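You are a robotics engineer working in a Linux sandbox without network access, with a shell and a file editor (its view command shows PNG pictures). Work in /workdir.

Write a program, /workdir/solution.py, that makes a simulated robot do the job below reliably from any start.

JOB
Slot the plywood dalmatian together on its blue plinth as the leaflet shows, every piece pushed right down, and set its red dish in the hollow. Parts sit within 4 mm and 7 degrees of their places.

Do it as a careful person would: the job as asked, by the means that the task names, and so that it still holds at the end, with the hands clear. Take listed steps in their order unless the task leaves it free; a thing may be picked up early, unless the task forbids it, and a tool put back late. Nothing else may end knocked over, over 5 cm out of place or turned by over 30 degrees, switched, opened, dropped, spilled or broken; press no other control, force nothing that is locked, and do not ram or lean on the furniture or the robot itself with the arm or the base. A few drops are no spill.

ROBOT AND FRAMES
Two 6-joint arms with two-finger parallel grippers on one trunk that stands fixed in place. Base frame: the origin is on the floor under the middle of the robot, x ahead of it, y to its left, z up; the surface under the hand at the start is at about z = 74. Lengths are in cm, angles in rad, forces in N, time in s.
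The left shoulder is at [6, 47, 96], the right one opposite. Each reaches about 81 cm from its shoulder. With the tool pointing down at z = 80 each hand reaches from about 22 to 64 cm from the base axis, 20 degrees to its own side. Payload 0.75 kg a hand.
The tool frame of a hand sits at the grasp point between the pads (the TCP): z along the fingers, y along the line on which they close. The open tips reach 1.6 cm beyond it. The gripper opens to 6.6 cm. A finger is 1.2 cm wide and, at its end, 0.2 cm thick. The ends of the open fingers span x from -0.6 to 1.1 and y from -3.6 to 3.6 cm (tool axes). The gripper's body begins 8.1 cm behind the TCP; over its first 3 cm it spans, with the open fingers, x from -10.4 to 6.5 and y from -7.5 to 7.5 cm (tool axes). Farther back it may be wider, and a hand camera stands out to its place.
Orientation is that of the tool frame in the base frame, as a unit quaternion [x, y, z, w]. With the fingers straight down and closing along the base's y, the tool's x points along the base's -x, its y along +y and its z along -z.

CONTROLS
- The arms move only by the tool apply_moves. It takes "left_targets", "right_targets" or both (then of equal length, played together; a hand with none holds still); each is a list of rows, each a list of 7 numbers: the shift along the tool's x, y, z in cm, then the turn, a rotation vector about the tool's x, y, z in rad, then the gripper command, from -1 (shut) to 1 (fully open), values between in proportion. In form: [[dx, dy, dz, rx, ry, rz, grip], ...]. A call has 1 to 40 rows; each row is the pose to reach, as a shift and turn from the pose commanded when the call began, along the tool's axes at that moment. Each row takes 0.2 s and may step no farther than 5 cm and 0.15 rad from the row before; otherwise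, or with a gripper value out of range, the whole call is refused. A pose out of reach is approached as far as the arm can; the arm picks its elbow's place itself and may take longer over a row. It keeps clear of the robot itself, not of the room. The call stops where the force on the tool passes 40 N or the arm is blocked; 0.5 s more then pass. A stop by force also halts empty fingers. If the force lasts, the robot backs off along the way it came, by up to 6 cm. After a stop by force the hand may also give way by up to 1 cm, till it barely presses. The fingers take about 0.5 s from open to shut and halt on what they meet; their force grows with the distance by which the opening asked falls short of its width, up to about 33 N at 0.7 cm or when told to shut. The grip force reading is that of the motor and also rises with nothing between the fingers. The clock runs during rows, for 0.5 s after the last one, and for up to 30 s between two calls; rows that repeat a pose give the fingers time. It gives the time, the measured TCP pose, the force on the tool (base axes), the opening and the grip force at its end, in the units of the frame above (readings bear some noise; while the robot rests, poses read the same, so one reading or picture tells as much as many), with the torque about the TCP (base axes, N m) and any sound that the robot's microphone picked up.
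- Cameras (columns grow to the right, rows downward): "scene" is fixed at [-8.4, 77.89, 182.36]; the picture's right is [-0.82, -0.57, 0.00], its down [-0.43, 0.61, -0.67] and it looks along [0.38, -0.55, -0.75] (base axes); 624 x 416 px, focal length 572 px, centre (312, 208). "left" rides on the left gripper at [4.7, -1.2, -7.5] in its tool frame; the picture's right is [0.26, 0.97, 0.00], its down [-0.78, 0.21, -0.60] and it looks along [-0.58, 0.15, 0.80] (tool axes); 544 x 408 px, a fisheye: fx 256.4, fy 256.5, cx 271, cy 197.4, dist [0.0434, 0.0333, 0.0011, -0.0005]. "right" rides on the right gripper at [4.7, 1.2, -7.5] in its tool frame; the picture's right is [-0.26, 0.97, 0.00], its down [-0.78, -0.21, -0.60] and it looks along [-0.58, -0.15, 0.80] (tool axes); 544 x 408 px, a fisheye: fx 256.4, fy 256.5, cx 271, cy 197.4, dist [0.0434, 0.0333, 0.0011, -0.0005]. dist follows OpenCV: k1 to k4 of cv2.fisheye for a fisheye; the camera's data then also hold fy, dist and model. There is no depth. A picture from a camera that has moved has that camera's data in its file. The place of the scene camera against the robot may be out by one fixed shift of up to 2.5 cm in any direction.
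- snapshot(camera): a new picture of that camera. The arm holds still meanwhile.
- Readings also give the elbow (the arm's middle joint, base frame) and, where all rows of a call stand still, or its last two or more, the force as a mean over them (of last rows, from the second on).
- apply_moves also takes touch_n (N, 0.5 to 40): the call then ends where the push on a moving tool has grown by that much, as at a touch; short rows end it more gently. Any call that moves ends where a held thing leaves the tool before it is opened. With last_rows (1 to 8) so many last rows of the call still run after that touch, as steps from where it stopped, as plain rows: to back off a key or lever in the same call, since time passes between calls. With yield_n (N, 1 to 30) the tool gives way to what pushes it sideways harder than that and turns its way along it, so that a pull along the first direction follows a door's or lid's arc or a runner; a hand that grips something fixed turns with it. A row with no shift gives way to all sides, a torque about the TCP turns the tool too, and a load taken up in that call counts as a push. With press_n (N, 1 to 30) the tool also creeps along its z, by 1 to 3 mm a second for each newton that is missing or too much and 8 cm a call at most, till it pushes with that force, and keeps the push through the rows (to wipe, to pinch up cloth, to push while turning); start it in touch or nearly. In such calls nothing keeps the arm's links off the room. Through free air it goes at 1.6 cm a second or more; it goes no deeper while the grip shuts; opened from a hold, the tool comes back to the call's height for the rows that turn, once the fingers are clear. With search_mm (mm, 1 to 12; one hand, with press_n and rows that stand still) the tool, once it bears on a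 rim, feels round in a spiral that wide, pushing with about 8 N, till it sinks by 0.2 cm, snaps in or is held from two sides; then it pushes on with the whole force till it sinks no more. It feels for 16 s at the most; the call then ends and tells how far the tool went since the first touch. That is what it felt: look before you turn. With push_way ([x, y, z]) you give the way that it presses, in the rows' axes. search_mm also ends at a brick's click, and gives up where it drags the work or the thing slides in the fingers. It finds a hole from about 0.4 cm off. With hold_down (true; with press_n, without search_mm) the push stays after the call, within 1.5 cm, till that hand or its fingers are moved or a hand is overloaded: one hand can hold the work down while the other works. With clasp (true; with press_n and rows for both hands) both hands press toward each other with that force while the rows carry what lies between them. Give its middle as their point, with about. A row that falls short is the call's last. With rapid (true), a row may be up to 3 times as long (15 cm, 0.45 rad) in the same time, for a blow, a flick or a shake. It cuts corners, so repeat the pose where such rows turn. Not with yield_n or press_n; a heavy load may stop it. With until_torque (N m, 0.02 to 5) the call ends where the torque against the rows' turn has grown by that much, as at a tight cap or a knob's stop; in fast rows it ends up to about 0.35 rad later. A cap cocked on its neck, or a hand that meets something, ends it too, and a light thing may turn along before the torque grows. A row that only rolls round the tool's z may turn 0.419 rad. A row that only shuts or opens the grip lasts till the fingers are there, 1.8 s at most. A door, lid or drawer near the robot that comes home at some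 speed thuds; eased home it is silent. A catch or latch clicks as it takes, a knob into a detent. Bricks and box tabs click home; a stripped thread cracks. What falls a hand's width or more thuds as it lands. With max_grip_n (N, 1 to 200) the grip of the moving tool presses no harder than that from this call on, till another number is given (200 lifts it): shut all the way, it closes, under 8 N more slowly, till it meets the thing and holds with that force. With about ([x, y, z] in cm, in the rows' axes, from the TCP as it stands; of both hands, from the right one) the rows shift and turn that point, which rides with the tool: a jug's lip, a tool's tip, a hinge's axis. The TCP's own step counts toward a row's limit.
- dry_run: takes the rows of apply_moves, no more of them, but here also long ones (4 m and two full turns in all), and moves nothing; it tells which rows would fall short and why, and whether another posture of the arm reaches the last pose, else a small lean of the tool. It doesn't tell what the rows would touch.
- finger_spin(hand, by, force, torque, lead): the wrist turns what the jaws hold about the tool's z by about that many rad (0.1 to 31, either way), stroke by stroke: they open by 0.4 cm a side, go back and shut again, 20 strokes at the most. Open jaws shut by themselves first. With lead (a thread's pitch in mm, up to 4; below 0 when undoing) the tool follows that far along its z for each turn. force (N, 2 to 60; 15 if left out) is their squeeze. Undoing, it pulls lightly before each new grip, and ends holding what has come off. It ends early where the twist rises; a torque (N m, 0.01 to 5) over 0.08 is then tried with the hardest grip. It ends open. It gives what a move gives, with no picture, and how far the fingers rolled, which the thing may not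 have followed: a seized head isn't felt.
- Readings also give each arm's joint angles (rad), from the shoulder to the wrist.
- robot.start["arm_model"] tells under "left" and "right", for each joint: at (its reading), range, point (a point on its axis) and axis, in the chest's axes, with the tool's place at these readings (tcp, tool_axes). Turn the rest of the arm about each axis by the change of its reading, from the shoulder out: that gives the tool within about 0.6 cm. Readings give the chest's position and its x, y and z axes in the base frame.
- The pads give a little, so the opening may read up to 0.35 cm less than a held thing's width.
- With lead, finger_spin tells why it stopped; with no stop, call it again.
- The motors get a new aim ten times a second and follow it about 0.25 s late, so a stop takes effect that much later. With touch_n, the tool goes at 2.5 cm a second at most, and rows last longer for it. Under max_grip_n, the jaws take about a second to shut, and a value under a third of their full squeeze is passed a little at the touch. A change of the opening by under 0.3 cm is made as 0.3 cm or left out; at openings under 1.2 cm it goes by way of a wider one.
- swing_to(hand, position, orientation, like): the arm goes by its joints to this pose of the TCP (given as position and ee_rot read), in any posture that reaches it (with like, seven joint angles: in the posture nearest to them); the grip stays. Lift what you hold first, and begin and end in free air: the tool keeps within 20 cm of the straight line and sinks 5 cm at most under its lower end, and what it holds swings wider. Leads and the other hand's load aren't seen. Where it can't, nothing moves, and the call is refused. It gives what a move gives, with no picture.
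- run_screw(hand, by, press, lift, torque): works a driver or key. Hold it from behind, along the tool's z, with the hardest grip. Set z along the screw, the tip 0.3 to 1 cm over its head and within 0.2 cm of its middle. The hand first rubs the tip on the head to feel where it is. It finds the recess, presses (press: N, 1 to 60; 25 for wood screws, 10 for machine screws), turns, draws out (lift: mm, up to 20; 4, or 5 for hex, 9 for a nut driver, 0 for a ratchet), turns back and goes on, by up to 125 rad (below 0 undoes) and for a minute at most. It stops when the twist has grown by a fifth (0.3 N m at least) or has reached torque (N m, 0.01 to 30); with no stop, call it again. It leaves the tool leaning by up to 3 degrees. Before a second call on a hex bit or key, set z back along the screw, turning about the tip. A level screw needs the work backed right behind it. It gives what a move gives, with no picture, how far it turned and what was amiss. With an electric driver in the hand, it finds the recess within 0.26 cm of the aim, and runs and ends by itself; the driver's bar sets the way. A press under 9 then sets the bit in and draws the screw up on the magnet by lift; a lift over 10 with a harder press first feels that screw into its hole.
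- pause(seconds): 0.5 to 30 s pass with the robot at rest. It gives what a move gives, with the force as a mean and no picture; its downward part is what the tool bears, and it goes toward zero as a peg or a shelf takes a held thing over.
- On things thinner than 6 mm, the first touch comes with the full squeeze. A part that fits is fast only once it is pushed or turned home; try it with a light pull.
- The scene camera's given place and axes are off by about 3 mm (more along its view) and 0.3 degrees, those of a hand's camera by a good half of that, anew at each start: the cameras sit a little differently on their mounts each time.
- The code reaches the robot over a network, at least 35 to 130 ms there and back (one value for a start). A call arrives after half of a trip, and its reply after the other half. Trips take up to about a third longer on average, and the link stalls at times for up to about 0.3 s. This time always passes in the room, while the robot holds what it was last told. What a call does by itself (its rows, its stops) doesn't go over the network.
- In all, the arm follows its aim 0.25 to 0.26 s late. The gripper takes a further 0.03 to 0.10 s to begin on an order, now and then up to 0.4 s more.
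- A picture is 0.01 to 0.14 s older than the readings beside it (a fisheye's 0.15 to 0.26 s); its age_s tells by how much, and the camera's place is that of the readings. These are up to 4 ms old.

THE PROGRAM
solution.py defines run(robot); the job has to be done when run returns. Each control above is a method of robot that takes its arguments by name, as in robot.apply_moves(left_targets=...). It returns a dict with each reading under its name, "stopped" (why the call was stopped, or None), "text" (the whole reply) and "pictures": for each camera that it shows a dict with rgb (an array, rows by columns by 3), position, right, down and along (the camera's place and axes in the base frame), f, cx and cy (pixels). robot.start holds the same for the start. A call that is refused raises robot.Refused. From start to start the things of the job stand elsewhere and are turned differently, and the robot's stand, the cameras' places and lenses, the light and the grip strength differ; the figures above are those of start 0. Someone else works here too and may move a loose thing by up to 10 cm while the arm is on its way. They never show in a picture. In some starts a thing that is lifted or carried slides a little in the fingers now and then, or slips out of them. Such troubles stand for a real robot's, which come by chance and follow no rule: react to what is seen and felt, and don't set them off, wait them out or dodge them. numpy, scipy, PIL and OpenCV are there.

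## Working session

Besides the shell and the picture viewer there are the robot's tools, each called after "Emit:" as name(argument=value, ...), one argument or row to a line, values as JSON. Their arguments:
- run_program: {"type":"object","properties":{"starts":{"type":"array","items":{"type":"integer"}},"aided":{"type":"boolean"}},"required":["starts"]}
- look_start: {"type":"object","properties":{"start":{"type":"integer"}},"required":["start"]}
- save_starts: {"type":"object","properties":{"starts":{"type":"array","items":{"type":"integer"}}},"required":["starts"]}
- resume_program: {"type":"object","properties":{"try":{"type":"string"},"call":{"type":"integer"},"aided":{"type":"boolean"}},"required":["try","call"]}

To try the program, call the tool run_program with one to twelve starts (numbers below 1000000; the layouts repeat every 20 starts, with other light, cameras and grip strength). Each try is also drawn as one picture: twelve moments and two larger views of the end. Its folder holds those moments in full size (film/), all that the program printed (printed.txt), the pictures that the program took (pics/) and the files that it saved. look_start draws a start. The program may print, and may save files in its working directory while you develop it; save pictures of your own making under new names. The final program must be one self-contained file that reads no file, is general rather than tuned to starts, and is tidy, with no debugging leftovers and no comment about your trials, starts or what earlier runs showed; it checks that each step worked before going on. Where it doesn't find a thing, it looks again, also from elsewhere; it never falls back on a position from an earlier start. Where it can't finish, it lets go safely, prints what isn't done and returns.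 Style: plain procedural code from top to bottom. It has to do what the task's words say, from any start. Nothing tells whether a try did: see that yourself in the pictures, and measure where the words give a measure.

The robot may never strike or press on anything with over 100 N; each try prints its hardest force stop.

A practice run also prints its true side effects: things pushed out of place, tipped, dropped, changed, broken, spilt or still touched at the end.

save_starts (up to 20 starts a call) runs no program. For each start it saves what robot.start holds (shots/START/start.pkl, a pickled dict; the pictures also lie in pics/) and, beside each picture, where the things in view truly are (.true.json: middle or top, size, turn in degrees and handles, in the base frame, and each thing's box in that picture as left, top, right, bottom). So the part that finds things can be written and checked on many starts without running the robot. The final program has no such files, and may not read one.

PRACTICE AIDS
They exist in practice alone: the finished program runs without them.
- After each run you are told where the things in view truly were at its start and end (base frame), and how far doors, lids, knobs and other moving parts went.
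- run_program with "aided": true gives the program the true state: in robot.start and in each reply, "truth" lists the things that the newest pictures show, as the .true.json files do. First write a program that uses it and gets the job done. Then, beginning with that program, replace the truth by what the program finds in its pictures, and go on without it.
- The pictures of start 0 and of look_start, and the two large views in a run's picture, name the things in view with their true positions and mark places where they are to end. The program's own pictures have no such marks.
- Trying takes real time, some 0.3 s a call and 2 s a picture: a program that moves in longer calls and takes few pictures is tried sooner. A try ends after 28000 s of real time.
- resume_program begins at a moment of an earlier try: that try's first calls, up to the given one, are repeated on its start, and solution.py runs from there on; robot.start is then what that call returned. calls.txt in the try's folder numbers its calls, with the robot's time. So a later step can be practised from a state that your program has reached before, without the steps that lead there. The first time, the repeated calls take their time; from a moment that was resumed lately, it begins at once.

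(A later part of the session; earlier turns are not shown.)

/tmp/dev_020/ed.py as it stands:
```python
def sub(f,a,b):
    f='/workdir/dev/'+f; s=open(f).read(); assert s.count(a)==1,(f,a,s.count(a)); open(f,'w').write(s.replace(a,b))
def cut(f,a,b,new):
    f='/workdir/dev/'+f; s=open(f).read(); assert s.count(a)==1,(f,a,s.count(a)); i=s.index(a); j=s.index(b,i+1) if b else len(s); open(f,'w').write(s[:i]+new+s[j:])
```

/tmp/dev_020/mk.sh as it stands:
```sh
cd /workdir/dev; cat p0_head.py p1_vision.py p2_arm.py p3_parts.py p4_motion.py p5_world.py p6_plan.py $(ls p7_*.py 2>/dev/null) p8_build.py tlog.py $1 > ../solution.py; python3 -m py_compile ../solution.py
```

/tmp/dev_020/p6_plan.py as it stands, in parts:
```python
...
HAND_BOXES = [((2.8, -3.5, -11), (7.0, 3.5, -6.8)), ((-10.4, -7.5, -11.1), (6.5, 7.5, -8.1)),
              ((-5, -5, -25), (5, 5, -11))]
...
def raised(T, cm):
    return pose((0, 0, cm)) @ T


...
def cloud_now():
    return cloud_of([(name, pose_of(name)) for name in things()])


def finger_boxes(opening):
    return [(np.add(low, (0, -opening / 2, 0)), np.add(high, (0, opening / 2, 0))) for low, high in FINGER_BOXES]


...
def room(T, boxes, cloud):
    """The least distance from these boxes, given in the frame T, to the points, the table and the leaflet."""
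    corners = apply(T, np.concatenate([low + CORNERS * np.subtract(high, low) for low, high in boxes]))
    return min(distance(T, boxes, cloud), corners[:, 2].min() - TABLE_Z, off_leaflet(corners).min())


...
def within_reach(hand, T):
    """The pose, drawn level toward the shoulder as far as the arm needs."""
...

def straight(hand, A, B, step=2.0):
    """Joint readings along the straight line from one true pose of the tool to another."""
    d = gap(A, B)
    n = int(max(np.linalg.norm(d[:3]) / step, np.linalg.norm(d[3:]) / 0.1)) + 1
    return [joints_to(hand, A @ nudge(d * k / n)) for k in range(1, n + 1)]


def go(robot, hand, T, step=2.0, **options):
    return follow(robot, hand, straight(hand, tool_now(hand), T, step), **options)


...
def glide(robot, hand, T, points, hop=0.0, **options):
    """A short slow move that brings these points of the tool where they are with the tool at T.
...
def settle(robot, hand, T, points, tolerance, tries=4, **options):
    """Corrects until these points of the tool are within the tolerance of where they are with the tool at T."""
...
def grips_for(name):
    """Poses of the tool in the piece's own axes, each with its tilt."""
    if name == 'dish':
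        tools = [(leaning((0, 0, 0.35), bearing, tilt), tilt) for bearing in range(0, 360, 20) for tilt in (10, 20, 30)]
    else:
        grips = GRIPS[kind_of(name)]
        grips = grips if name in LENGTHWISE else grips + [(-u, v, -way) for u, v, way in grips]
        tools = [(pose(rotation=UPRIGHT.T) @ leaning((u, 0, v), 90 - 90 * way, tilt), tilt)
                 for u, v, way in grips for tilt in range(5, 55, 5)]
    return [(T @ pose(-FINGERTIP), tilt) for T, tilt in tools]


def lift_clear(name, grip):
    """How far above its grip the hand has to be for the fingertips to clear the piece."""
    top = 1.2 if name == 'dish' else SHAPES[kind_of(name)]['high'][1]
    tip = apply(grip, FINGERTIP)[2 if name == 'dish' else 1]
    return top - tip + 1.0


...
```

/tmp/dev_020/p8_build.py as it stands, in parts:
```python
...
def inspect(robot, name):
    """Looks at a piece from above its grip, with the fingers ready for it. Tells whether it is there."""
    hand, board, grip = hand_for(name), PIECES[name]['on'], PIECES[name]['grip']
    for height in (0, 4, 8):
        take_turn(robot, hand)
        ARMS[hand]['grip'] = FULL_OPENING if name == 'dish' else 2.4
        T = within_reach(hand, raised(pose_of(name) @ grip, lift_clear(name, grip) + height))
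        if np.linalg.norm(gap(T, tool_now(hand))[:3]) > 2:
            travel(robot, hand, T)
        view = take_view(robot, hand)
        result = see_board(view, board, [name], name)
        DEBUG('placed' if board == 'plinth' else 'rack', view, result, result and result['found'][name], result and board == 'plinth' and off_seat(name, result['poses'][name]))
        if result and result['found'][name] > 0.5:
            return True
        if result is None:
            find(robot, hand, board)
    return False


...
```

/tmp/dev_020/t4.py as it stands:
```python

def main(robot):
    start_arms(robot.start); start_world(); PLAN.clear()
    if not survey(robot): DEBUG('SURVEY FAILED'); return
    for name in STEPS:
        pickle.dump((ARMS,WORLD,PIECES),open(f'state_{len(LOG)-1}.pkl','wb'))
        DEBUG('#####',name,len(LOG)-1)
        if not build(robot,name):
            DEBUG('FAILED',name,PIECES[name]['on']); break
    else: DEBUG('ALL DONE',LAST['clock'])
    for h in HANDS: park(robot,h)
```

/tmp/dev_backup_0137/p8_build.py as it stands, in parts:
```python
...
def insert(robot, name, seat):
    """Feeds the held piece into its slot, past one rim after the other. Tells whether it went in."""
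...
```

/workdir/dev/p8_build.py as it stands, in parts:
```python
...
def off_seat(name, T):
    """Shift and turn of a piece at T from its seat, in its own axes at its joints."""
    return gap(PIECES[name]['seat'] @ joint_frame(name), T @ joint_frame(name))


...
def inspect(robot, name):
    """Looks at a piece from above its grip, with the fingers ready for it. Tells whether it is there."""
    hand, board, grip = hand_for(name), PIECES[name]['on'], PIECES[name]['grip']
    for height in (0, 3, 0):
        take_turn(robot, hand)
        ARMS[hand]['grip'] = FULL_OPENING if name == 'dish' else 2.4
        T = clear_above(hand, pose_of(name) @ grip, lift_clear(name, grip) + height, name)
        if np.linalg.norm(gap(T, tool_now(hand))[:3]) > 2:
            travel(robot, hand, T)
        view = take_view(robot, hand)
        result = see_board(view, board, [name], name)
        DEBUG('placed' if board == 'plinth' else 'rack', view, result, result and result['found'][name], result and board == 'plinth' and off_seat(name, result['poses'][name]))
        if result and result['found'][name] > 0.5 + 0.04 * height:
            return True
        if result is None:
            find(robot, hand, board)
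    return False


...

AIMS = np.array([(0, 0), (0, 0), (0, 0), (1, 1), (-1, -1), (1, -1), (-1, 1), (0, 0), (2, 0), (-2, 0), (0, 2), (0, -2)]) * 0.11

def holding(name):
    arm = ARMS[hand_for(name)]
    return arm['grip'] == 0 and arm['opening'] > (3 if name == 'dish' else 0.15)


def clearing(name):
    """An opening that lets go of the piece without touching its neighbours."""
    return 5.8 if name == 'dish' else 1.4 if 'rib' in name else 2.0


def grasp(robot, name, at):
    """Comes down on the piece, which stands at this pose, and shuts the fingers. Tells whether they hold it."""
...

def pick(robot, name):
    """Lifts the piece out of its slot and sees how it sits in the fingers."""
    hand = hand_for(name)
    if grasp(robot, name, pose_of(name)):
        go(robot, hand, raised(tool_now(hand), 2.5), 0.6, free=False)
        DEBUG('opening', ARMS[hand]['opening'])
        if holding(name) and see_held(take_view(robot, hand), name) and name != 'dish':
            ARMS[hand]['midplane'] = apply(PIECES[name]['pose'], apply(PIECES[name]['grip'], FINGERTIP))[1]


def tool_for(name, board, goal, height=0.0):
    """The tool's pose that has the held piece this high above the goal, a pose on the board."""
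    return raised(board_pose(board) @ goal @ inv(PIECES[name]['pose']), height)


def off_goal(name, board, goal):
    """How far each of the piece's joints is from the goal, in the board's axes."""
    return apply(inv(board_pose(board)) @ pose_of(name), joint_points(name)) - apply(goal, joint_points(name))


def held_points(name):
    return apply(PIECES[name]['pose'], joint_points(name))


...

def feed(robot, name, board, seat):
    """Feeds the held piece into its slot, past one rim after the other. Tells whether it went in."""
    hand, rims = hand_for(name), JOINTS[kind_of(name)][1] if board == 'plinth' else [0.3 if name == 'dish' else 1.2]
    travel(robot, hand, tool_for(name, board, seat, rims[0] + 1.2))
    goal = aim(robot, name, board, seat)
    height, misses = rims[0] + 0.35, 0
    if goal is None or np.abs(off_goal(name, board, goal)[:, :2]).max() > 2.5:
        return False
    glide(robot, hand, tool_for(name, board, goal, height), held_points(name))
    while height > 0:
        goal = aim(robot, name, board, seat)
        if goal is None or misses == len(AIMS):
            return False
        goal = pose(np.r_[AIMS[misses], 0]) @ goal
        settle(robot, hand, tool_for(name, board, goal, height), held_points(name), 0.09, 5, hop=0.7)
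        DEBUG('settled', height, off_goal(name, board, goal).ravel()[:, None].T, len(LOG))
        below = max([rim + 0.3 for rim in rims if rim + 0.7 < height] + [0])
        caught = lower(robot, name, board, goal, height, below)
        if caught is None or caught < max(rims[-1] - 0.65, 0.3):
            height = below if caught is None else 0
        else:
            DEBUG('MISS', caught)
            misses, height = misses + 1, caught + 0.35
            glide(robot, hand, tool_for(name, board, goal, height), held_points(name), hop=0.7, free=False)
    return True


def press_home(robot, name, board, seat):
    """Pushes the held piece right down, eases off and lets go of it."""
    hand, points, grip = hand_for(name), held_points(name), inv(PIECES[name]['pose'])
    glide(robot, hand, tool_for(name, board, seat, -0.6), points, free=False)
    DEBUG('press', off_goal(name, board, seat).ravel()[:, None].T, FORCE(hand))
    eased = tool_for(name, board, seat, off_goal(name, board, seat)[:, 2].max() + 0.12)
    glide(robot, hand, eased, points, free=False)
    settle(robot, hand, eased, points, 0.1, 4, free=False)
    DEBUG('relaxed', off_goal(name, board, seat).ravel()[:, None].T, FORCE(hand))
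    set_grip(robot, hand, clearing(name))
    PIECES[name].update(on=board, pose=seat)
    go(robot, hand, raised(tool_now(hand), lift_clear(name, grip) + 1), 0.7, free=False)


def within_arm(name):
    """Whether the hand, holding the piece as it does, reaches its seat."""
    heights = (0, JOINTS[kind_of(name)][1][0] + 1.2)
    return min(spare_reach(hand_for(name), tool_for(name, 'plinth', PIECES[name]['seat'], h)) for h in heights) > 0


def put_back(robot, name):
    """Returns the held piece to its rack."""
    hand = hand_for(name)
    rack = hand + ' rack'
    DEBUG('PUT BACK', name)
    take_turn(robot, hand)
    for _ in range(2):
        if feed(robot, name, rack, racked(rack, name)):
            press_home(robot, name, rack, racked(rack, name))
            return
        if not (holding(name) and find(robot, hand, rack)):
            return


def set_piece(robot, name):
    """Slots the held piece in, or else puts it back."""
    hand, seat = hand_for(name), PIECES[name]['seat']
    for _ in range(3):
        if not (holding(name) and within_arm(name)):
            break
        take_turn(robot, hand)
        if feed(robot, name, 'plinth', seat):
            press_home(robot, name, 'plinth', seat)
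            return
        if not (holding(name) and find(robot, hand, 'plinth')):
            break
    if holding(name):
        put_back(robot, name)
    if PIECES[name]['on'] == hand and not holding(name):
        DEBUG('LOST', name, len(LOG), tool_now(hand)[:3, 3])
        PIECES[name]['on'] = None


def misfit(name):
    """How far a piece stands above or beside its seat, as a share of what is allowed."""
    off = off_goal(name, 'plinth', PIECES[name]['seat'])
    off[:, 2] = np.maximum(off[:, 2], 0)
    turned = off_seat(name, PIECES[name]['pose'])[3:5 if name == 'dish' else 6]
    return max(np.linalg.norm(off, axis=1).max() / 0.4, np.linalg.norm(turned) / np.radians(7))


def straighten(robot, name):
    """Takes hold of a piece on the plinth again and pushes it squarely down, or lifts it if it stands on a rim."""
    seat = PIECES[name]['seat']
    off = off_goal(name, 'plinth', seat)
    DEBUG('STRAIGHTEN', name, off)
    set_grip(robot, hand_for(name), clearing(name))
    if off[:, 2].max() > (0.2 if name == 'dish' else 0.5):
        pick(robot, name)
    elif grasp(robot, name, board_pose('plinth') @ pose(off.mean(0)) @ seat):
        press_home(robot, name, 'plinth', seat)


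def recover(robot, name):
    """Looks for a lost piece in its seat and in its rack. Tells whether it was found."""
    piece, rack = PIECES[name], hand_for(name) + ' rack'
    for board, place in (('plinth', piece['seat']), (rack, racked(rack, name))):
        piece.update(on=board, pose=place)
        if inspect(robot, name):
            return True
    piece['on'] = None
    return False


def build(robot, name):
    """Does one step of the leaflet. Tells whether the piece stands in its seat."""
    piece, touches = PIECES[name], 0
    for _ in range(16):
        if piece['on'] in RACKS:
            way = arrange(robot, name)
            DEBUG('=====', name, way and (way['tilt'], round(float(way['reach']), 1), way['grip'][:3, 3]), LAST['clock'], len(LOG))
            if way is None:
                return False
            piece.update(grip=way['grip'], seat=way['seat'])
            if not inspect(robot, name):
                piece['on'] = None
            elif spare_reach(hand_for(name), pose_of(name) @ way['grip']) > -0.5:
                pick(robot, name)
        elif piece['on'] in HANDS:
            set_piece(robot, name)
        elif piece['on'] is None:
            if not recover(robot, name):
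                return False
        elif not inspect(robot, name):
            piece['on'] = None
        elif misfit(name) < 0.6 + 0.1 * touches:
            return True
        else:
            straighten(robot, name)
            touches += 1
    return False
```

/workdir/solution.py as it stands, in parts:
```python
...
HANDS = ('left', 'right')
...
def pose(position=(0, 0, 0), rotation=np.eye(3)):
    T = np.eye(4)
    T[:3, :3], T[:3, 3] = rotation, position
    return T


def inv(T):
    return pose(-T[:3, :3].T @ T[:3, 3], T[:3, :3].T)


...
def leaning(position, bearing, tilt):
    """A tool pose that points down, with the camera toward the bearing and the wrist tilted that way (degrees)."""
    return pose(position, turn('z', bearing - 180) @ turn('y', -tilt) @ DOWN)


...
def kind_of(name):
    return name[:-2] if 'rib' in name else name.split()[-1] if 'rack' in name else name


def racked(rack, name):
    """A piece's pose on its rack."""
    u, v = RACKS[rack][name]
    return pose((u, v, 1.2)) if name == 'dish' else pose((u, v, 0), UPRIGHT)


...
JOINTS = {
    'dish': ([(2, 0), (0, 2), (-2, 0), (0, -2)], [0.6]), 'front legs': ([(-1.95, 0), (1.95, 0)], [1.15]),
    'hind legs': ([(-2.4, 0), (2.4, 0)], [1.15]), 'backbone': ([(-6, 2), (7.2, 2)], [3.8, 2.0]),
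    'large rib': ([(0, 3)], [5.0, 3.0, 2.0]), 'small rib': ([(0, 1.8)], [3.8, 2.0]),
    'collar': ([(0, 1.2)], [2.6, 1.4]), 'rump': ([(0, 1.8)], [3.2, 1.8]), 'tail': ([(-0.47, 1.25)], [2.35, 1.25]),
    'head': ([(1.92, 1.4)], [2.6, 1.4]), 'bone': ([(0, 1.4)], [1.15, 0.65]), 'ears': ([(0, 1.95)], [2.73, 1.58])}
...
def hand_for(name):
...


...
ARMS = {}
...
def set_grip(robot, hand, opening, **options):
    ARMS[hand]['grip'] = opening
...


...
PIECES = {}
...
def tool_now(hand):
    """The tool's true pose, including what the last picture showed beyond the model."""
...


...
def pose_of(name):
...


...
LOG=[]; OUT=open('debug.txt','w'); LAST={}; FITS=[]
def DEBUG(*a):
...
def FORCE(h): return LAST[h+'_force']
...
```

View /tmp/x.png

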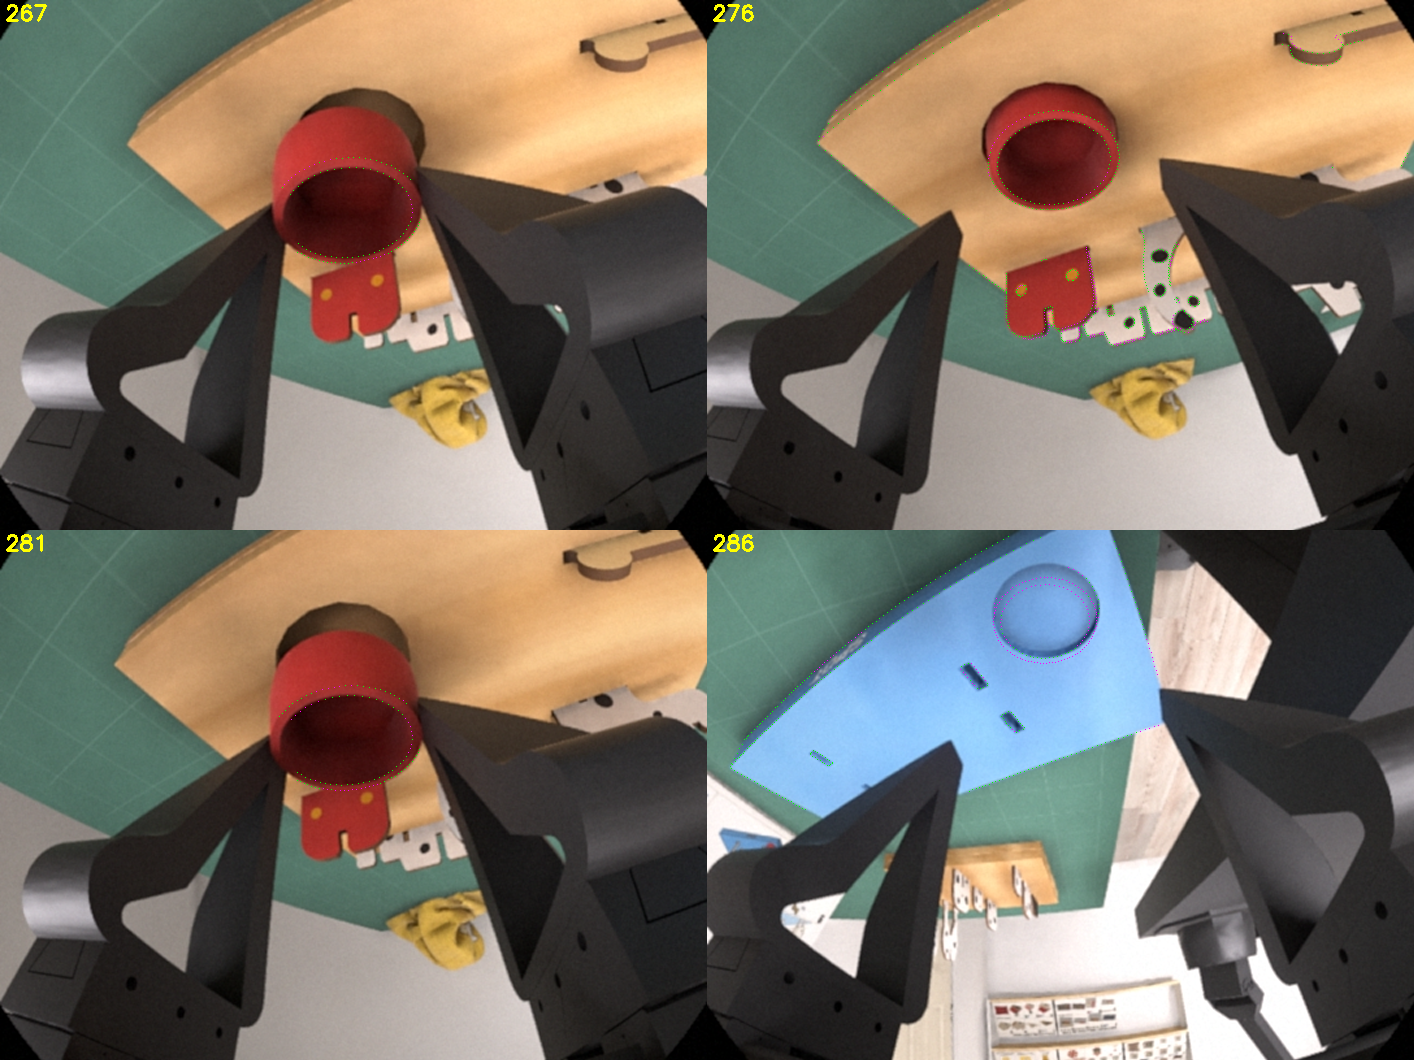

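```bash
cd /workdir; python3 - <<'E'
import sys; sys.path.insert(0,'/workdir/dev')
from ed import *
sub('p6_plan.py','''def straight(hand, A, B, step=2.0):''','''def clear_above(hand, T, cm):
    """The lowest pose, at least this far above T, that the arm reaches with room round the hand."""
    cloud = cloud_now()
    for height in cm + np.arange(12):
        above = within_reach(hand, raised(T, height))
        if room(above, HAND_BOXES + finger_boxes(ARMS[hand]['grip']), cloud) > -0.3:
            break
    return above


def straight(hand, A, B, step=2.0):''')
sub('p6_plan.py','leaning((0, 0, 0.35), bearing, tilt)','leaning((0, 0, 0.3), bearing, tilt)')
sub('p8_build.py','lift_clear(name, grip) + height, name)','lift_clear(name, grip) + height)')
sub('p8_build.py','''AIMS = np.array(''','''BONE_DROP = 0.8
AIMS = np.array(''')
sub('p8_build.py','''        goal = pose(np.r_[AIMS[misses], 0]) @ goal
''','''        if name == 'bone' and board == 'plinth' and height < rims[0]:
            settle(robot, hand, tool_for(name, board, goal, BONE_DROP), held_points(name), 0.06, 6, free=False)
            DEBUG('drop', off_goal(name, board, goal).ravel()[:, None].T, len(LOG))
            break
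        goal = pose(np.r_[AIMS[misses], 0]) @ goal
''')
cut('p8_build.py','def press_home(','def within_arm(','''def press_home(robot, name, board, seat):
    """Pushes the held piece right down and eases off."""
    hand, points = hand_for(name), held_points(name)
    glide(robot, hand, tool_for(name, board, seat, -0.5), points, free=False)
    DEBUG('press', off_goal(name, board, seat).ravel()[:, None].T, FORCE(hand))
    eased = tool_for(name, board, seat, off_goal(name, board, seat)[:, 2].max() + 0.12)
    glide(robot, hand, eased, points, free=False)
    settle(robot, hand, eased, points, 0.1, 4, free=False)
    DEBUG('relaxed', off_goal(name, board, seat).ravel()[:, None].T, FORCE(hand))


def set_down(robot, name, board, seat):
    """Presses the held piece home and lets go. The bone slides home by itself: a push on it tips the head."""
    hand, grip = hand_for(name), inv(PIECES[name]['pose'])
    if name != 'bone' or board != 'plinth':
        press_home(robot, name, board, seat)
    set_grip(robot, hand, clearing(name))
    PIECES[name].update(on=board, pose=seat)
    go(robot, hand, raised(tool_now(hand), lift_clear(name, grip) + 1), 0.7, free=False)


''')
sub('p8_build.py','''            press_home(robot, name, rack, racked(rack, name))''','''            set_down(robot, name, rack, racked(rack, name))''')
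sub('p8_build.py','''            press_home(robot, name, 'plinth', seat)
            return
''','''            set_down(robot, name, 'plinth', seat)
            return
''')
sub('p8_build.py','''        if caught is None or caught < max(rims[-1] - 0.65, 0.3):''','''        if caught is None or caught < below_rims(rims):''')
sub('p8_build.py','''def feed(robot, name, board, seat):''','''def below_rims(rims):
    """The height under which a piece has surely passed the last of these rims."""
    return max(rims[-1] - 0.65, 0.3)


def feed(robot, name, board, seat):''')
cut('p8_build.py','def straighten(','def recover(','''def straighten(robot, name):
    """Takes hold of a piece on the plinth again and pushes it squarely down, or lifts it if it stands on a rim."""
    seat = PIECES[name]['seat']
    DEBUG('STRAIGHTEN', name, off_seat(name, PIECES[name]['pose']))
    set_grip(robot, hand_for(name), clearing(name))
    if name in ('dish', 'bone') or off_goal(name, 'plinth', seat)[:, 2].max() > below_rims(JOINTS[kind_of(name)][1]):
        pick(robot, name)
    elif grasp(robot, name, pose_of(name)):
        set_down(robot, name, 'plinth', seat)


def slid(name):
    """Whether the held piece has slid so far that little of it is left between the fingers."""
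    planned, left = (lift_clear(name, grip) - 1 for grip in (PIECES[name]['grip'], inv(PIECES[name]['pose'])))
    return left < min(planned - 0.45, 1.3)


''')
sub('p8_build.py','''                pick(robot, name)
        elif piece['on'] in HANDS:''','''                pick(robot, name)
                if holding(name) and slid(name):
                    put_back(robot, name)
        elif piece['on'] in HANDS:''')
sub('p8_build.py','''        elif misfit(name) < 0.6 + 0.1 * touches:
''','''        elif misfit(name) < 0.6 + 0.1 * touches:
            piece['pose'] = piece['seat']
''')
E
sh dev/mk.sh t4.py && python3 -m pyflakes solution.py 2>/dev/null | head
```

```text
(no output)
```

Emit:
run_program(
  starts=[7,8,9,10,13,14,16,18,0,4,6,12],
  aided=true,
)

```text
start 7: the program ran to its end; ended at 821 s after 413 calls; force stops 0; side effects: none; picture: runs/021_start7/film.png
truly, at the start (base frame, cm): blue dog plinth middle [44.4, 4.7, 75.4], turned -22.0 degrees; hind legs middle [51.8, 43.7, 80.7], turned -90.0 degrees; front legs middle [51.8, 35.5, 80.7], turned -90.0 degrees; rump middle [51.8, 28.3, 77.9], turned -90.0 degrees; large rib middle [44.3, 43.6, 78.2], turned -90.0 degrees; small rib middle [44.3, 35.7, 77.4], turned -90.0 degrees; large rib middle [44.3, 28.4, 78.2], turned -90.0 degrees; black ears middle [36.8, 43.7, 77.3], turned -90.0 degrees; large rib middle [36.8, 35.4, 78.2], turned -90.0 degrees; small rib middle [36.8, 28.3, 77.4], turned -90.0 degrees; backbone middle [53.7, -30.8, 78.4], turned -109.0 degrees; dog head middle [48.6, -22.5, 78.5], turned -109.0 degrees; dog tail middle [45.9, -30.5, 78.5], turned -109.0 degrees; red collar middle [43.9, -36.4, 77.7], turned -109.0 degrees; plywood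 bone middle [41.5, -20.2, 76.7], turned -109.0 degrees; toy dog dish middle [38.7, -31.1, 76.4], turned -109.0 degrees
truly, at the end (base frame, cm): blue dog plinth middle [37.9, -3.6, 75.4], turned 28.0 degrees; hind legs middle [43.9, -0.4, 81.1], turned 118.0 degrees; front legs middle [32.2, -6.6, 81.1], turned -62.0 degrees; rump middle [45.9, 0.7, 85.3], turned -61.0 degrees; large rib middle [34.2, -5.6, 84.8], turned 119.0 degrees; small rib middle [40.0, -2.5, 85.2], turned 118.0 degrees; large rib middle [36.1, -4.5, 84.8], turned 118.0 degrees; black ears middle [36.5, 43.8, 77.3], turned -91.0 degrees; large rib middle [38.1, -3.5, 84.8], turned 119.0 degrees; small rib middle [42.0, -1.4, 85.2], turned 119.0 degrees; backbone middle [37.6, -3.8, 86.0], turned 28.0 degrees; dog head middle [48.3, -22.6, 78.5], turned -109.0 degrees; dog tail middle [45.6, -30.5, 78.5], turned -109.0 degrees; red collar middle [30.1, -7.8, 89.1], turned -61.0 degrees; plywood bone middle [41.2, -20.1, 76.7], turned -109.0 degrees; toy dog dish middle [29.6, -11.8, 77.4], turned 36.0 degrees

start 8: the program ran to its end; ended at 996 s after 522 calls; force stops 0; side effects: none; picture: runs/021_start8/film.png
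truly, at the start (base frame, cm): blue dog plinth middle [39.1, 9.7, 75.4], turned 81.0 degrees; hind legs middle [46.8, 48.7, 80.7], turned -90.0 degrees; front legs middle [46.8, 40.5, 80.7], turned -90.0 degrees; rump middle [46.8, 33.3, 77.9], turned -90.0 degrees; large rib middle [39.3, 48.7, 78.2], turned -90.0 degrees; small rib middle [39.3, 40.7, 77.4], turned -90.0 degrees; large rib middle [39.3, 33.5, 78.2], turned -90.0 degrees; black ears middle [31.8, 48.7, 77.3], turned -90.0 degrees; large rib middle [31.8, 40.5, 78.2], turned -90.0 degrees; small rib middle [31.8, 33.3, 77.4], turned -90.0 degrees; backbone middle [49.8, -22.0, 78.4], turned -95.0 degrees; dog head middle [42.8, -15.2, 78.5], turned -95.0 degrees; dog tail middle [42.1, -23.6, 78.5], turned -95.0 degrees; red collar middle [41.6, -29.8, 77.7], turned -95.0 degrees; plywood bone middle [35.3, -14.6, 76.7], turned -95.0 degrees; toy dog dish middle [35.3, -25.8, 76.4], turned -95.0 degrees
truly, at the end (base frame, cm): blue dog plinth middle [27.8, 2.2, 75.4], turned 73.0 degrees; hind legs middle [29.8, 8.7, 81.1], turned 163.0 degrees; front legs middle [25.9, -3.9, 81.1], turned 163.0 degrees; rump middle [30.6, 10.8, 85.3], turned -18.0 degrees; large rib middle [26.6, -1.8, 84.8], turned 162.0 degrees; small rib middle [28.5, 4.5, 85.2], turned 163.0 degrees; large rib middle [27.2, 0.3, 84.8], turned 163.0 degrees; black ears middle [25.1, -6.5, 94.2], turned 163.0 degrees; large rib middle [27.9, 2.4, 84.8], turned -17.0 degrees; small rib middle [29.2, 6.6, 85.2], turned 162.0 degrees; backbone middle [27.7, 1.8, 86.0], turned 73.0 degrees; dog head middle [24.7, -8.0, 92.5], turned 74.0 degrees; dog tail middle [30.7, 11.2, 89.1], turned 72.0 degrees; red collar middle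 [25.2, -6.2, 89.1], turned 163.0 degrees; plywood bone middle [24.0, -10.1, 93.5], turned 163.0 degrees; toy dog dish middle [27.7, -9.5, 77.4], turned -120.0 degrees

start 9: the program ran to its end; ended at 1405 s after 765 calls; force stops 5, the hardest at 40 N; side effects: none; picture: runs/021_start9/film.png
truly, at the start (base frame, cm): blue dog plinth middle [35.9, 9.0, 75.4], turned -79.0 degrees; hind legs middle [46.8, 48.7, 80.7], turned -90.0 degrees; front legs middle [46.8, 40.5, 80.7], turned -90.0 degrees; rump middle [46.8, 33.3, 77.9], turned -90.0 degrees; large rib middle [39.3, 48.6, 78.2], turned -90.0 degrees; small rib middle [39.3, 40.7, 77.4], turned -90.0 degrees; large rib middle [39.3, 33.4, 78.2], turned -90.0 degrees; black ears middle [31.8, 48.7, 77.3], turned -90.0 degrees; large rib middle [31.8, 40.4, 78.2], turned -90.0 degrees; small rib middle [31.8, 33.3, 77.4], turned -90.0 degrees; backbone middle [49.2, -22.4, 78.4], turned -96.0 degrees; dog head middle [42.4, -15.5, 78.5], turned -96.0 degrees; dog tail middle [41.5, -23.8, 78.5], turned -96.0 degrees; red collar middle [40.9, -30.0, 77.7], turned -96.0 degrees; plywood bone middle [34.9, -14.7, 76.7], turned -96.0 degrees; toy dog dish middle [34.7, -26.0, 76.4], turned -96.0 degrees
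truly, at the end (base frame, cm): blue dog plinth middle [32.5, -1.3, 75.4], turned -3.0 degrees; hind legs middle [39.3, -1.7, 81.1], turned -93.0 degrees; front legs middle [26.1, -0.8, 81.1], turned 86.0 degrees; rump middle [41.5, -1.8, 85.3], turned 86.0 degrees; large rib middle [28.4, -1.0, 84.8], turned -93.0 degrees; small rib middle [34.9, -1.4, 85.2], turned 86.0 degrees; large rib middle [30.5, -1.1, 84.8], turned 87.0 degrees; black ears middle [23.5, -0.2, 94.2], turned 87.0 degrees; large rib middle [32.8, -1.3, 84.8], turned 87.0 degrees; small rib middle [37.1, -1.5, 85.2], turned -93.0 degrees; backbone middle [32.1, -1.2, 86.0], turned -4.0 degrees; dog head middle [21.9, -0.2, 92.5], turned -3.0 degrees; dog tail middle [42.0, -1.8, 89.1], turned -4.0 degrees; red collar middle [23.8, -0.6, 89.2], turned -94.0 degrees; plywood bone middle [19.7, 0.0, 93.5], turned -93.0 degrees; toy dog dish middle [21.1, -3.9, 77.4], turned -113.0 degrees

start 10: the program ran to its end; ended at 1261 s after 725 calls; force stops 0; side effects: ply head on the floor; picture: runs/021_start10/film.png
truly, at the start (base frame, cm): blue dog plinth middle [43.4, 5.7, 75.4], turned -15.0 degrees; hind legs middle [51.8, 48.7, 80.7], turned -90.0 degrees; front legs middle [51.8, 40.5, 80.7], turned -90.0 degrees; rump middle [51.8, 33.3, 77.9], turned -90.0 degrees; large rib middle [44.3, 48.6, 78.2], turned -90.0 degrees; small rib middle [44.3, 40.7, 77.4], turned -90.0 degrees; large rib middle [44.3, 33.4, 78.2], turned -90.0 degrees; black ears middle [36.8, 48.7, 77.3], turned -90.0 degrees; large rib middle [36.8, 40.4, 78.2], turned -90.0 degrees; small rib middle [36.8, 33.3, 77.4], turned -90.0 degrees; backbone middle [51.8, -19.5, 78.4],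 turned -90.0 degrees; dog head middle [44.3, -13.3, 78.5], turned -90.0 degrees; dog tail middle [44.3, -21.7, 78.5], turned -90.0 degrees; red collar middle [44.3, -27.9, 77.7], turned -90.0 degrees; plywood bone middle [36.8, -13.3, 76.7], turned -90.0 degrees; toy dog dish middle [37.7, -24.5, 76.4], turned -90.0 degrees
truly, at the end (base frame, cm): blue dog plinth middle [37.9, 0.0, 75.4], turned 10.0 degrees; hind legs middle [44.6, 1.2, 81.1], turned 100.0 degrees; front legs middle [31.6, -1.0, 81.1], turned -80.0 degrees; rump middle [46.8, 1.5, 85.3], turned -81.0 degrees; large rib middle [33.7, -0.7, 84.8], turned 101.0 degrees; small rib middle [40.3, 0.4, 85.2], turned -80.0 degrees; large rib middle [35.9, -0.3, 84.8], turned 100.0 degrees; black ears middle [36.5, 48.7, 77.3], turned -90.0 degrees; large rib middle [38.1, 0.1, 84.8], turned -80.0 degrees; small rib middle [42.4, 0.8, 85.2], turned -80.0 degrees; backbone middle [37.5, -0.1, 86.0], turned 10.0 degrees; dog head middle [44.3, 6.0, 0.2], turned 116.0 degrees; dog tail middle [47.2, 1.5, 89.1], turned 9.0 degrees; red collar middle [29.2, -1.4, 89.1], turned -79.0 degrees; plywood bone middle [26.3, -0.9, 77.0], turned -144.0 degrees; toy dog dish middle [27.5, -5.1, 77.4], turned -123.0 degrees

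start 13: the program ran to its end; ended at 1758 s after 834 calls; force stops 0; side effects: none; picture: runs/021_start13/film.png
truly, at the start (base frame, cm): blue dog plinth middle [39.3, 9.4, 75.4], turned -106.0 degrees; hind legs middle [46.8, 48.7, 80.7], turned -90.0 degrees; front legs middle [46.8, 40.5, 80.7], turned -90.0 degrees; rump middle [46.8, 33.3, 77.9], turned -90.0 degrees; large rib middle [39.3, 48.7, 78.2], turned -90.0 degrees; small rib middle [39.3, 40.7, 77.4], turned -90.0 degrees; large rib middle [39.3, 33.5, 78.2], turned -90.0 degrees; black ears middle [31.8, 48.7, 77.3], turned -90.0 degrees; large rib middle [31.8, 40.5, 78.2], turned -90.0 degrees; small rib middle [31.8, 33.3, 77.4], turned -90.0 degrees; backbone middle [48.4, -21.2, 78.4], turned -86.0 degrees; dog head middle [40.5, -15.5, 78.5], turned -86.0 degrees; red collar middle [41.4, -30.1, 77.7], turned -86.0 degrees; plywood bone middle [33.0, -16.0, 76.7], turned -86.0 degrees; toy dog dish middle [34.6, -27.1, 76.4], turned -86.0 degrees; rib holder middle [38.5, 41.5, 75.2], turned -90.0 degrees
truly, at the end (base frame, cm): blue dog plinth middle [33.4, -2.4, 75.4], turned 4.0 degrees; hind legs middle [41.7, -11.6, 79.9], turned -106.0 degrees; front legs middle [28.8, -9.3, 79.5], turned -114.0 degrees; large rib middle [30.3, -13.4, 79.4], turned -108.0 degrees; small rib middle [36.5, -16.5, 78.7], turned -112.0 degrees; large rib middle [32.5, -13.7, 79.4], turned -103.0 degrees; black ears middle [24.0, 14.9, 76.1], turned 93.0 degrees; large rib middle [34.6, -14.1, 79.4], turned 71.0 degrees; small rib middle [38.7, -16.9, 78.6], turned -122.0 degrees; backbone middle [33.9, -15.2, 79.3], turned -10.0 degrees; dog head middle [22.9,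 -20.5, 77.9], turned -6.0 degrees; dog tail middle [43.0, -22.0, 77.5], turned -9.0 degrees; red collar middle [25.1, -17.4, 78.6], turned 76.0 degrees; plywood bone middle [23.9, -30.4, 74.2], turned 103.0 degrees; toy dog dish middle [22.5, -6.6, 77.4], turned 106.0 degrees; rib holder middle [37.8, 41.6, 75.2], turned -90.0 degrees

start 14: the program ran to its end; ended at 735 s after 385 calls; force stops 0; side effects: none; picture: runs/021_start14/film.png
truly, at the start (base frame, cm): blue dog plinth middle [42.5, 5.5, 75.4], turned -37.0 degrees; hind legs middle [51.8, 43.7, 80.7], turned -90.0 degrees; front legs middle [51.8, 35.5, 80.7], turned -90.0 degrees; rump middle [51.8, 28.3, 77.9], turned -90.0 degrees; large rib middle [44.3, 43.6, 78.2], turned -90.0 degrees; small rib middle [44.3, 35.7, 77.4], turned -90.0 degrees; large rib middle [44.3, 28.4, 78.2], turned -90.0 degrees; black ears middle [36.8, 43.7, 77.3], turned -90.0 degrees; large rib middle [36.8, 35.4, 78.2], turned -90.0 degrees; small rib middle [36.8, 28.3, 77.4], turned -90.0 degrees; backbone middle [53.2, -24.8, 78.4], turned -88.0 degrees; dog head middle [45.4, -18.9, 78.5], turned -88.0 degrees; dog tail middle [45.8, -27.3, 78.5], turned -88.0 degrees; red collar middle [46.0, -33.5, 77.7], turned -88.0 degrees; plywood bone middle [37.9, -19.2, 76.7], turned -88.0 degrees; toy dog dish middle [39.3, -30.4, 76.4], turned -88.0 degrees
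truly, at the end (base frame, cm): blue dog plinth middle [38.4, -3.0, 75.4], turned 21.0 degrees; hind legs middle [44.7, -0.5, 81.1], turned -69.0 degrees; front legs middle [32.4, -5.3, 81.1], turned -69.0 degrees; rump middle [46.3, 0.1, 86.1], turned -69.0 degrees; large rib middle [34.5, -4.6, 84.8], turned 112.0 degrees; small rib middle [40.7, -2.1, 85.2], turned 111.0 degrees; large rib middle [36.6, -3.8, 84.8], turned 111.0 degrees; black ears middle [36.5, 43.9, 77.3], turned -91.0 degrees; large rib middle [38.6, -2.9, 84.8], turned 115.0 degrees; small rib middle [42.7, -1.3, 85.2], turned 111.0 degrees; backbone middle [38.0, -3.1, 86.0], turned 21.0 degrees; dog head middle [45.3, -19.0, 78.5], turned -88.0 degrees; dog tail middle [45.5, -27.4, 78.5], turned -88.0 degrees; red collar middle [30.2, -6.2, 89.1], turned -69.0 degrees; plywood bone middle [37.8, -19.3, 76.7], turned -88.0 degrees; toy dog dish middle [29.1, -10.1, 77.4], turned 47.0 degrees

start 16: the program ran to its end; ended at 1186 s after 594 calls; force stops 0; side effects: none; picture: runs/021_start16/film.png
truly, at the start (base frame, cm): blue dog plinth middle [49.2, -4.0, 75.4], turned 178.0 degrees; hind legs middle [56.8, 38.7, 80.7], turned -90.0 degrees; front legs middle [56.8, 30.5, 80.7], turned -90.0 degrees; rump middle [56.8, 23.3, 77.9], turned -90.0 degrees; large rib middle [49.3, 38.6, 78.2], turned -90.0 degrees; small rib middle [49.3, 30.7, 77.4], turned -90.0 degrees; large rib middle [49.3, 23.4, 78.2], turned -90.0 degrees; black ears middle [41.8, 38.7, 77.3], turned -90.0 degrees; large rib middle [41.8, 30.4, 78.2], turned -90.0 degrees; small rib middle [41.8, 23.3, 77.4], turned -90.0 degrees; backbone middle [56.8, -31.8, 78.4], turned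 -92.0 degrees; dog head middle [49.5, -25.4, 78.5], turned -92.0 degrees; dog tail middle [49.3, -33.8, 78.5], turned -92.0 degrees; red collar middle [49.1, -40.0, 77.7], turned -92.0 degrees; plywood bone middle [42.0, -25.1, 76.7], turned -92.0 degrees; toy dog dish middle [42.6, -36.3, 76.4], turned -92.0 degrees
truly, at the end (base frame, cm): blue dog plinth middle [38.2, 0.0, 75.4], turned 69.0 degrees; hind legs middle [40.6, 6.3, 81.1], turned -21.0 degrees; front legs middle [35.9, -6.0, 81.1], turned -21.0 degrees; rump middle [41.5, 8.4, 85.3], turned -21.0 degrees; large rib middle [36.7, -3.9, 84.8], turned 160.0 degrees; small rib middle [39.1, 2.2, 85.2], turned -21.0 degrees; large rib middle [37.4, -1.9, 84.8], turned -21.0 degrees; black ears middle [34.9, -8.5, 94.2], turned 159.0 degrees; large rib middle [38.2, 0.2, 84.8], turned 160.0 degrees; small rib middle [39.9, 4.2, 85.2], turned -21.0 degrees; backbone middle [38.0, -0.4, 86.0], turned 69.0 degrees; dog head middle [34.3, -9.9, 92.5], turned 69.0 degrees; dog tail middle [41.7, 8.8, 89.1], turned 68.0 degrees; red collar middle [35.0, -8.2, 89.1], turned 159.0 degrees; plywood bone middle [33.5, -12.0, 93.5], turned 160.0 degrees; toy dog dish middle [37.2, -11.6, 77.4], turned -25.0 degrees

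start 18: the program ran to its end; ended at 1024 s after 549 calls; force stops 0; side effects: none; picture: runs/021_start18/film.png
truly, at the start (base frame, cm): blue dog plinth middle [37.4, 9.4, 75.4], turned -91.0 degrees; hind legs middle [47.3, 48.7, 80.7], turned -89.0 degrees; front legs middle [47.5, 40.5, 80.7], turned -89.0 degrees; rump middle [47.6, 33.3, 77.9], turned -89.0 degrees; large rib middle [39.8, 48.5, 78.2], turned -89.0 degrees; small rib middle [40.0, 40.5, 77.4], turned -89.0 degrees; large rib middle [40.1, 33.3, 78.2], turned -89.0 degrees; black ears middle [32.3, 48.5, 77.3], turned -89.0 degrees; large rib middle [32.5, 40.2, 78.2], turned -89.0 degrees; small rib middle [32.6, 33.0, 77.4], turned -89.0 degrees; backbone middle [47.7, -19.5, 78.4], turned -84.0 degrees; dog head middle [39.6, -14.1, 78.5], turned -84.0 degrees; dog tail middle [40.4, -22.5, 78.5], turned -84.0 degrees; red collar middle [41.0, -28.7, 77.7], turned -84.0 degrees; plywood bone middle [32.1, -14.8, 76.7], turned -84.0 degrees; toy dog dish middle [34.1, -25.9, 76.4], turned -84.0 degrees
truly, at the end (base frame, cm): blue dog plinth middle [33.6, 0.0, 75.4], turned 2.0 degrees; hind legs middle [40.4, 0.2, 81.1], turned 92.0 degrees; front legs middle [27.2, -0.3, 81.1], turned 92.0 degrees; rump middle [42.6, 0.2, 85.3], turned 92.0 degrees; large rib middle [29.4, -0.2, 84.8], turned 92.0 degrees; small rib middle [36.0, 0.0, 85.2], turned 92.0 degrees; large rib middle [31.6, -0.1, 84.8], turned -88.0 degrees; black ears middle [24.4, -0.4, 94.2], turned 92.0 degrees; large rib middle [33.8, 0.0, 84.8], turned 92.0 degrees; small rib middle [38.2, 0.1, 85.2], turned -88.0 degrees; backbone middle [33.2, -0.1, 86.0], turned 2.0 degrees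; dog head middle [22.8, -0.4, 92.5], turned 1.0 degrees; dog tail middle [43.0, 0.2, 89.1], turned 2.0 degrees; red collar middle [24.8, -0.3, 89.1], turned -88.0 degrees; plywood bone middle [20.6, -0.5, 93.5], turned -90.0 degrees; toy dog dish middle [22.5, -3.7, 77.4], turned 109.0 degrees

start 0: the program ran to its end; ended at 1172 s after 586 calls; force stops 0; side effects: ply bone on the floor; picture: runs/021_start0/film.png
truly, at the start (base frame, cm): blue dog plinth middle [44.3, 3.8, 75.4], turned -140.0 degrees; hind legs middle [51.8, 43.7, 80.7], turned -90.0 degrees; front legs middle [51.8, 35.5, 80.7], turned -90.0 degrees; rump middle [51.8, 28.3, 77.9], turned -90.0 degrees; large rib middle [44.3, 43.6, 78.2], turned -90.0 degrees; small rib middle [44.3, 35.7, 77.4], turned -90.0 degrees; large rib middle [44.3, 28.4, 78.2], turned -90.0 degrees; black ears middle [36.8, 43.7, 77.3], turned -90.0 degrees; large rib middle [36.8, 35.4, 78.2], turned -90.0 degrees; small rib middle [36.8, 28.3, 77.4], turned -90.0 degrees; backbone middle [52.9, -26.5, 78.4], turned -92.0 degrees; dog head middle [45.6, -20.0, 78.5], turned -92.0 degrees; dog tail middle [45.3, -28.4, 78.5], turned -92.0 degrees; red collar middle [45.0, -34.6, 77.7], turned -92.0 degrees; plywood bone middle [38.1, -19.6, 76.7], turned -92.0 degrees; toy dog dish middle [38.6, -30.9, 76.4], turned -92.0 degrees
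truly, at the end (base frame, cm): blue dog plinth middle [30.0, 8.2, 75.4], turned 86.0 degrees; hind legs middle [30.4, 15.0, 81.1], turned -4.0 degrees; front legs middle [29.6, 1.9, 81.1], turned 176.0 degrees; large rib middle [29.8, 4.0, 84.8], turned 178.0 degrees; large rib middle [29.9, 6.2, 84.8], turned 177.0 degrees; black ears middle [47.3, -10.9, 74.2], turned 54.0 degrees; large rib middle [30.0, 8.4, 84.8], turned 177.0 degrees; backbone middle [30.0, 7.9, 86.0], turned 87.0 degrees; dog head middle [35.8, 4.1, 77.0], turned -137.0 degrees; red collar middle [29.5, -0.5, 89.1], turned 177.0 degrees; plywood bone middle [42.3, 17.2, 0.2], turned -169.0 degrees; toy dog dish middle [32.5, -3.2, 77.4], turned -26.0 degrees; rib holder middle [43.2, 36.5, 75.2], turned -90.0 degrees; backbone holder middle [44.5, -26.2, 75.2], turned -92.0 degrees

start 4: the program ran to its end; ended at 1092 s after 565 calls; force stops 0; side effects: none; picture: runs/021_start4/film.png
truly, at the start (base frame, cm): blue dog plinth middle [47.6, 11.5, 75.4], turned -98.0 degrees; hind legs middle [51.8, 48.7, 80.7], turned -90.0 degrees; front legs middle [51.8, 40.5, 80.7], turned -90.0 degrees; rump middle [51.8, 33.3, 77.9], turned -90.0 degrees; large rib middle [44.3, 48.7, 78.2], turned -90.0 degrees; small rib middle [44.3, 40.7, 77.4], turned -90.0 degrees; large rib middle [44.3, 33.5, 78.2], turned -90.0 degrees; black ears middle [36.8, 48.7, 77.3], turned -90.0 degrees; large rib middle [36.8, 40.5, 78.2], turned -90.0 degrees; small rib middle [36.8, 33.3, 77.4], turned -90.0 degrees; backbone middle [55.1, -20.2, 78.4], turned -83.0 degrees; dog head middle [46.9, -14.9, 78.5], turned -83.0 degrees; dog tail middle [47.9, -23.3, 78.5], turned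 -83.0 degrees; red collar middle [48.6, -29.5, 77.7], turned -83.0 degrees; plywood bone middle [39.5, -15.8, 76.7], turned -83.0 degrees; toy dog dish middle [41.7, -26.8, 76.4], turned -83.0 degrees
truly, at the end (base frame, cm): blue dog plinth middle [37.0, -2.3, 75.4], turned 6.0 degrees; hind legs middle [43.8, -1.6, 81.1], turned 96.0 degrees; front legs middle [30.7, -3.1, 81.1], turned -84.0 degrees; rump middle [46.0, -1.3, 85.3], turned 96.0 degrees; large rib middle [32.8, -2.8, 84.8], turned -83.0 degrees; small rib middle [39.4, -2.0, 85.2], turned 97.0 degrees; large rib middle [35.0, -2.6, 84.8], turned -83.0 degrees; black ears middle [28.0, -3.3, 94.2], turned -84.0 degrees; large rib middle [37.2, -2.3, 84.8], turned 103.0 degrees; small rib middle [41.6, -1.8, 85.2], turned 98.0 degrees; backbone middle [36.6, -2.4, 86.0], turned 7.0 degrees; dog head middle [26.4, -3.5, 92.5], turned 7.0 degrees; dog tail middle [46.4, -1.2, 89.1], turned 6.0 degrees; red collar middle [28.3, -3.3, 89.1], turned -83.0 degrees; plywood bone middle [24.2, -3.8, 93.5], turned -84.0 degrees; toy dog dish middle [26.3, -6.8, 77.4], turned 41.0 degrees

start 6: the program ran to its end; ended at 1178 s after 601 calls; force stops 1, the hardest at 65 N; side effects: ply rump on the floor; picture: runs/021_start6/film.png
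truly, at the start (base frame, cm): blue dog plinth middle [42.3, 2.1, 75.4], turned -161.0 degrees; hind legs middle [51.8, 43.7, 80.7], turned -90.0 degrees; front legs middle [51.8, 35.5, 80.7], turned -90.0 degrees; rump middle [51.8, 28.3, 77.9], turned -90.0 degrees; large rib middle [44.3, 43.7, 78.2], turned -90.0 degrees; small rib middle [44.3, 35.7, 77.4], turned -90.0 degrees; large rib middle [44.3, 28.5, 78.2], turned -90.0 degrees; black ears middle [36.8, 43.7, 77.3], turned -90.0 degrees; large rib middle [36.8, 35.5, 78.2], turned -90.0 degrees; small rib middle [36.8, 28.3, 77.4], turned -90.0 degrees; backbone middle [54.1, -25.8, 78.4], turned -90.0 degrees; dog head middle [46.6, -19.6, 78.5], turned -90.0 degrees; dog tail middle [46.5, -28.0, 78.5], turned -90.0 degrees; red collar middle [46.5, -34.2, 77.7], turned -90.0 degrees; plywood bone middle [39.1, -19.6, 76.7], turned -90.0 degrees; toy dog dish middle [39.9, -30.8, 76.4], turned -90.0 degrees
truly, at the end (base frame, cm): blue dog plinth middle [28.7, 7.5, 75.4], turned 92.0 degrees; hind legs middle [28.5, 14.3, 81.1], turned 2.0 degrees; front legs middle [28.9, 1.1, 81.1], turned -178.0 degrees; large rib middle [28.9, 3.3, 84.8], turned -178.0 degrees; small rib middle [28.6, 9.9, 85.2], turned -178.0 degrees; large rib middle [28.8, 5.5, 84.8], turned -178.0 degrees; black ears middle [28.9, -1.6, 94.2], turned -178.0 degrees; large rib middle [28.7, 7.7, 84.8], turned -178.0 degrees; small rib middle [28.5, 12.1, 85.2], turned -177.0 degrees; backbone middle [28.7, 7.1, 86.0], turned 92.0 degrees; dog head middle [29.0, -3.1, 92.5], turned 92.0 degrees; dog tail middle [43.9, 10.0, 74.2], turned 150.0 degrees; red collar middle [29.0, -1.2, 89.2], turned -178.0 degrees; plywood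 bone middle [29.0, -5.4, 93.5], turned -178.0 degrees; toy dog dish middle [32.4, -3.5, 77.4], turned -25.0 degrees; rib holder middle [43.0, 36.6, 75.2], turned -91.0 degrees

start 12: the program ran to its end; ended at 969 s after 468 calls; force stops 0; side effects: none; picture: runs/021_start12/film.png
truly, at the start (base frame, cm): blue dog plinth middle [52.7, 3.1, 75.4], turned -148.0 degrees; hind legs middle [61.8, 43.7, 80.7], turned -90.0 degrees; front legs middle [61.8, 35.5, 80.7], turned -90.0 degrees; rump middle [61.8, 28.3, 77.9], turned -90.0 degrees; large rib middle [54.3, 43.6, 78.2], turned -90.0 degrees; small rib middle [54.3, 35.7, 77.4], turned -90.0 degrees; large rib middle [54.3, 28.4, 78.2], turned -90.0 degrees; black ears middle [46.8, 43.7, 77.3], turned -90.0 degrees; large rib middle [46.8, 35.4, 78.2], turned -90.0 degrees; small rib middle [46.8, 28.3, 77.4], turned -90.0 degrees; backbone middle [64.6, -25.0, 78.4], turned -92.0 degrees; dog head middle [57.3, -18.6, 78.5], turned -92.0 degrees; dog tail middle [57.0, -26.9, 78.5], turned -92.0 degrees; red collar middle [56.7, -33.2, 77.7], turned -92.0 degrees; plywood bone middle [49.8, -18.3, 76.7], turned -92.0 degrees; toy dog dish middle [50.3, -29.5, 76.4], turned -92.0 degrees
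truly, at the end (base frame, cm): blue dog plinth middle [39.7, 2.1, 75.4], turned -101.0 degrees; hind legs middle [38.4, -4.6, 81.1], turned -11.0 degrees; front legs middle [40.9, 8.4, 81.1], turned -11.0 degrees; rump middle [61.6, 28.3, 77.9], turned -90.0 degrees; large rib middle [54.1, 43.6, 78.2], turned -90.0 degrees; small rib middle [54.1, 35.7, 77.4], turned -90.0 degrees; large rib middle [54.1, 28.5, 78.2], turned -90.0 degrees; black ears middle [46.7, 43.7, 77.3], turned -90.0 degrees; large rib middle [46.6, 35.5, 78.2], turned -90.0 degrees; small rib middle [46.6, 28.3, 77.4], turned -90.0 degrees; backbone middle [64.5, -25.1, 78.4], turned -92.0 degrees; dog head middle [57.3, -18.7, 78.5], turned -92.0 degrees; dog tail middle [57.0, -27.1, 78.5], turned -92.0 degrees; red collar middle [56.8, -33.3, 77.7], turned -92.0 degrees; plywood bone middle [49.8, -18.4, 76.7], turned -92.0 degrees; toy dog dish middle [38.6, 13.6, 77.4], turned -25.0 degrees
```

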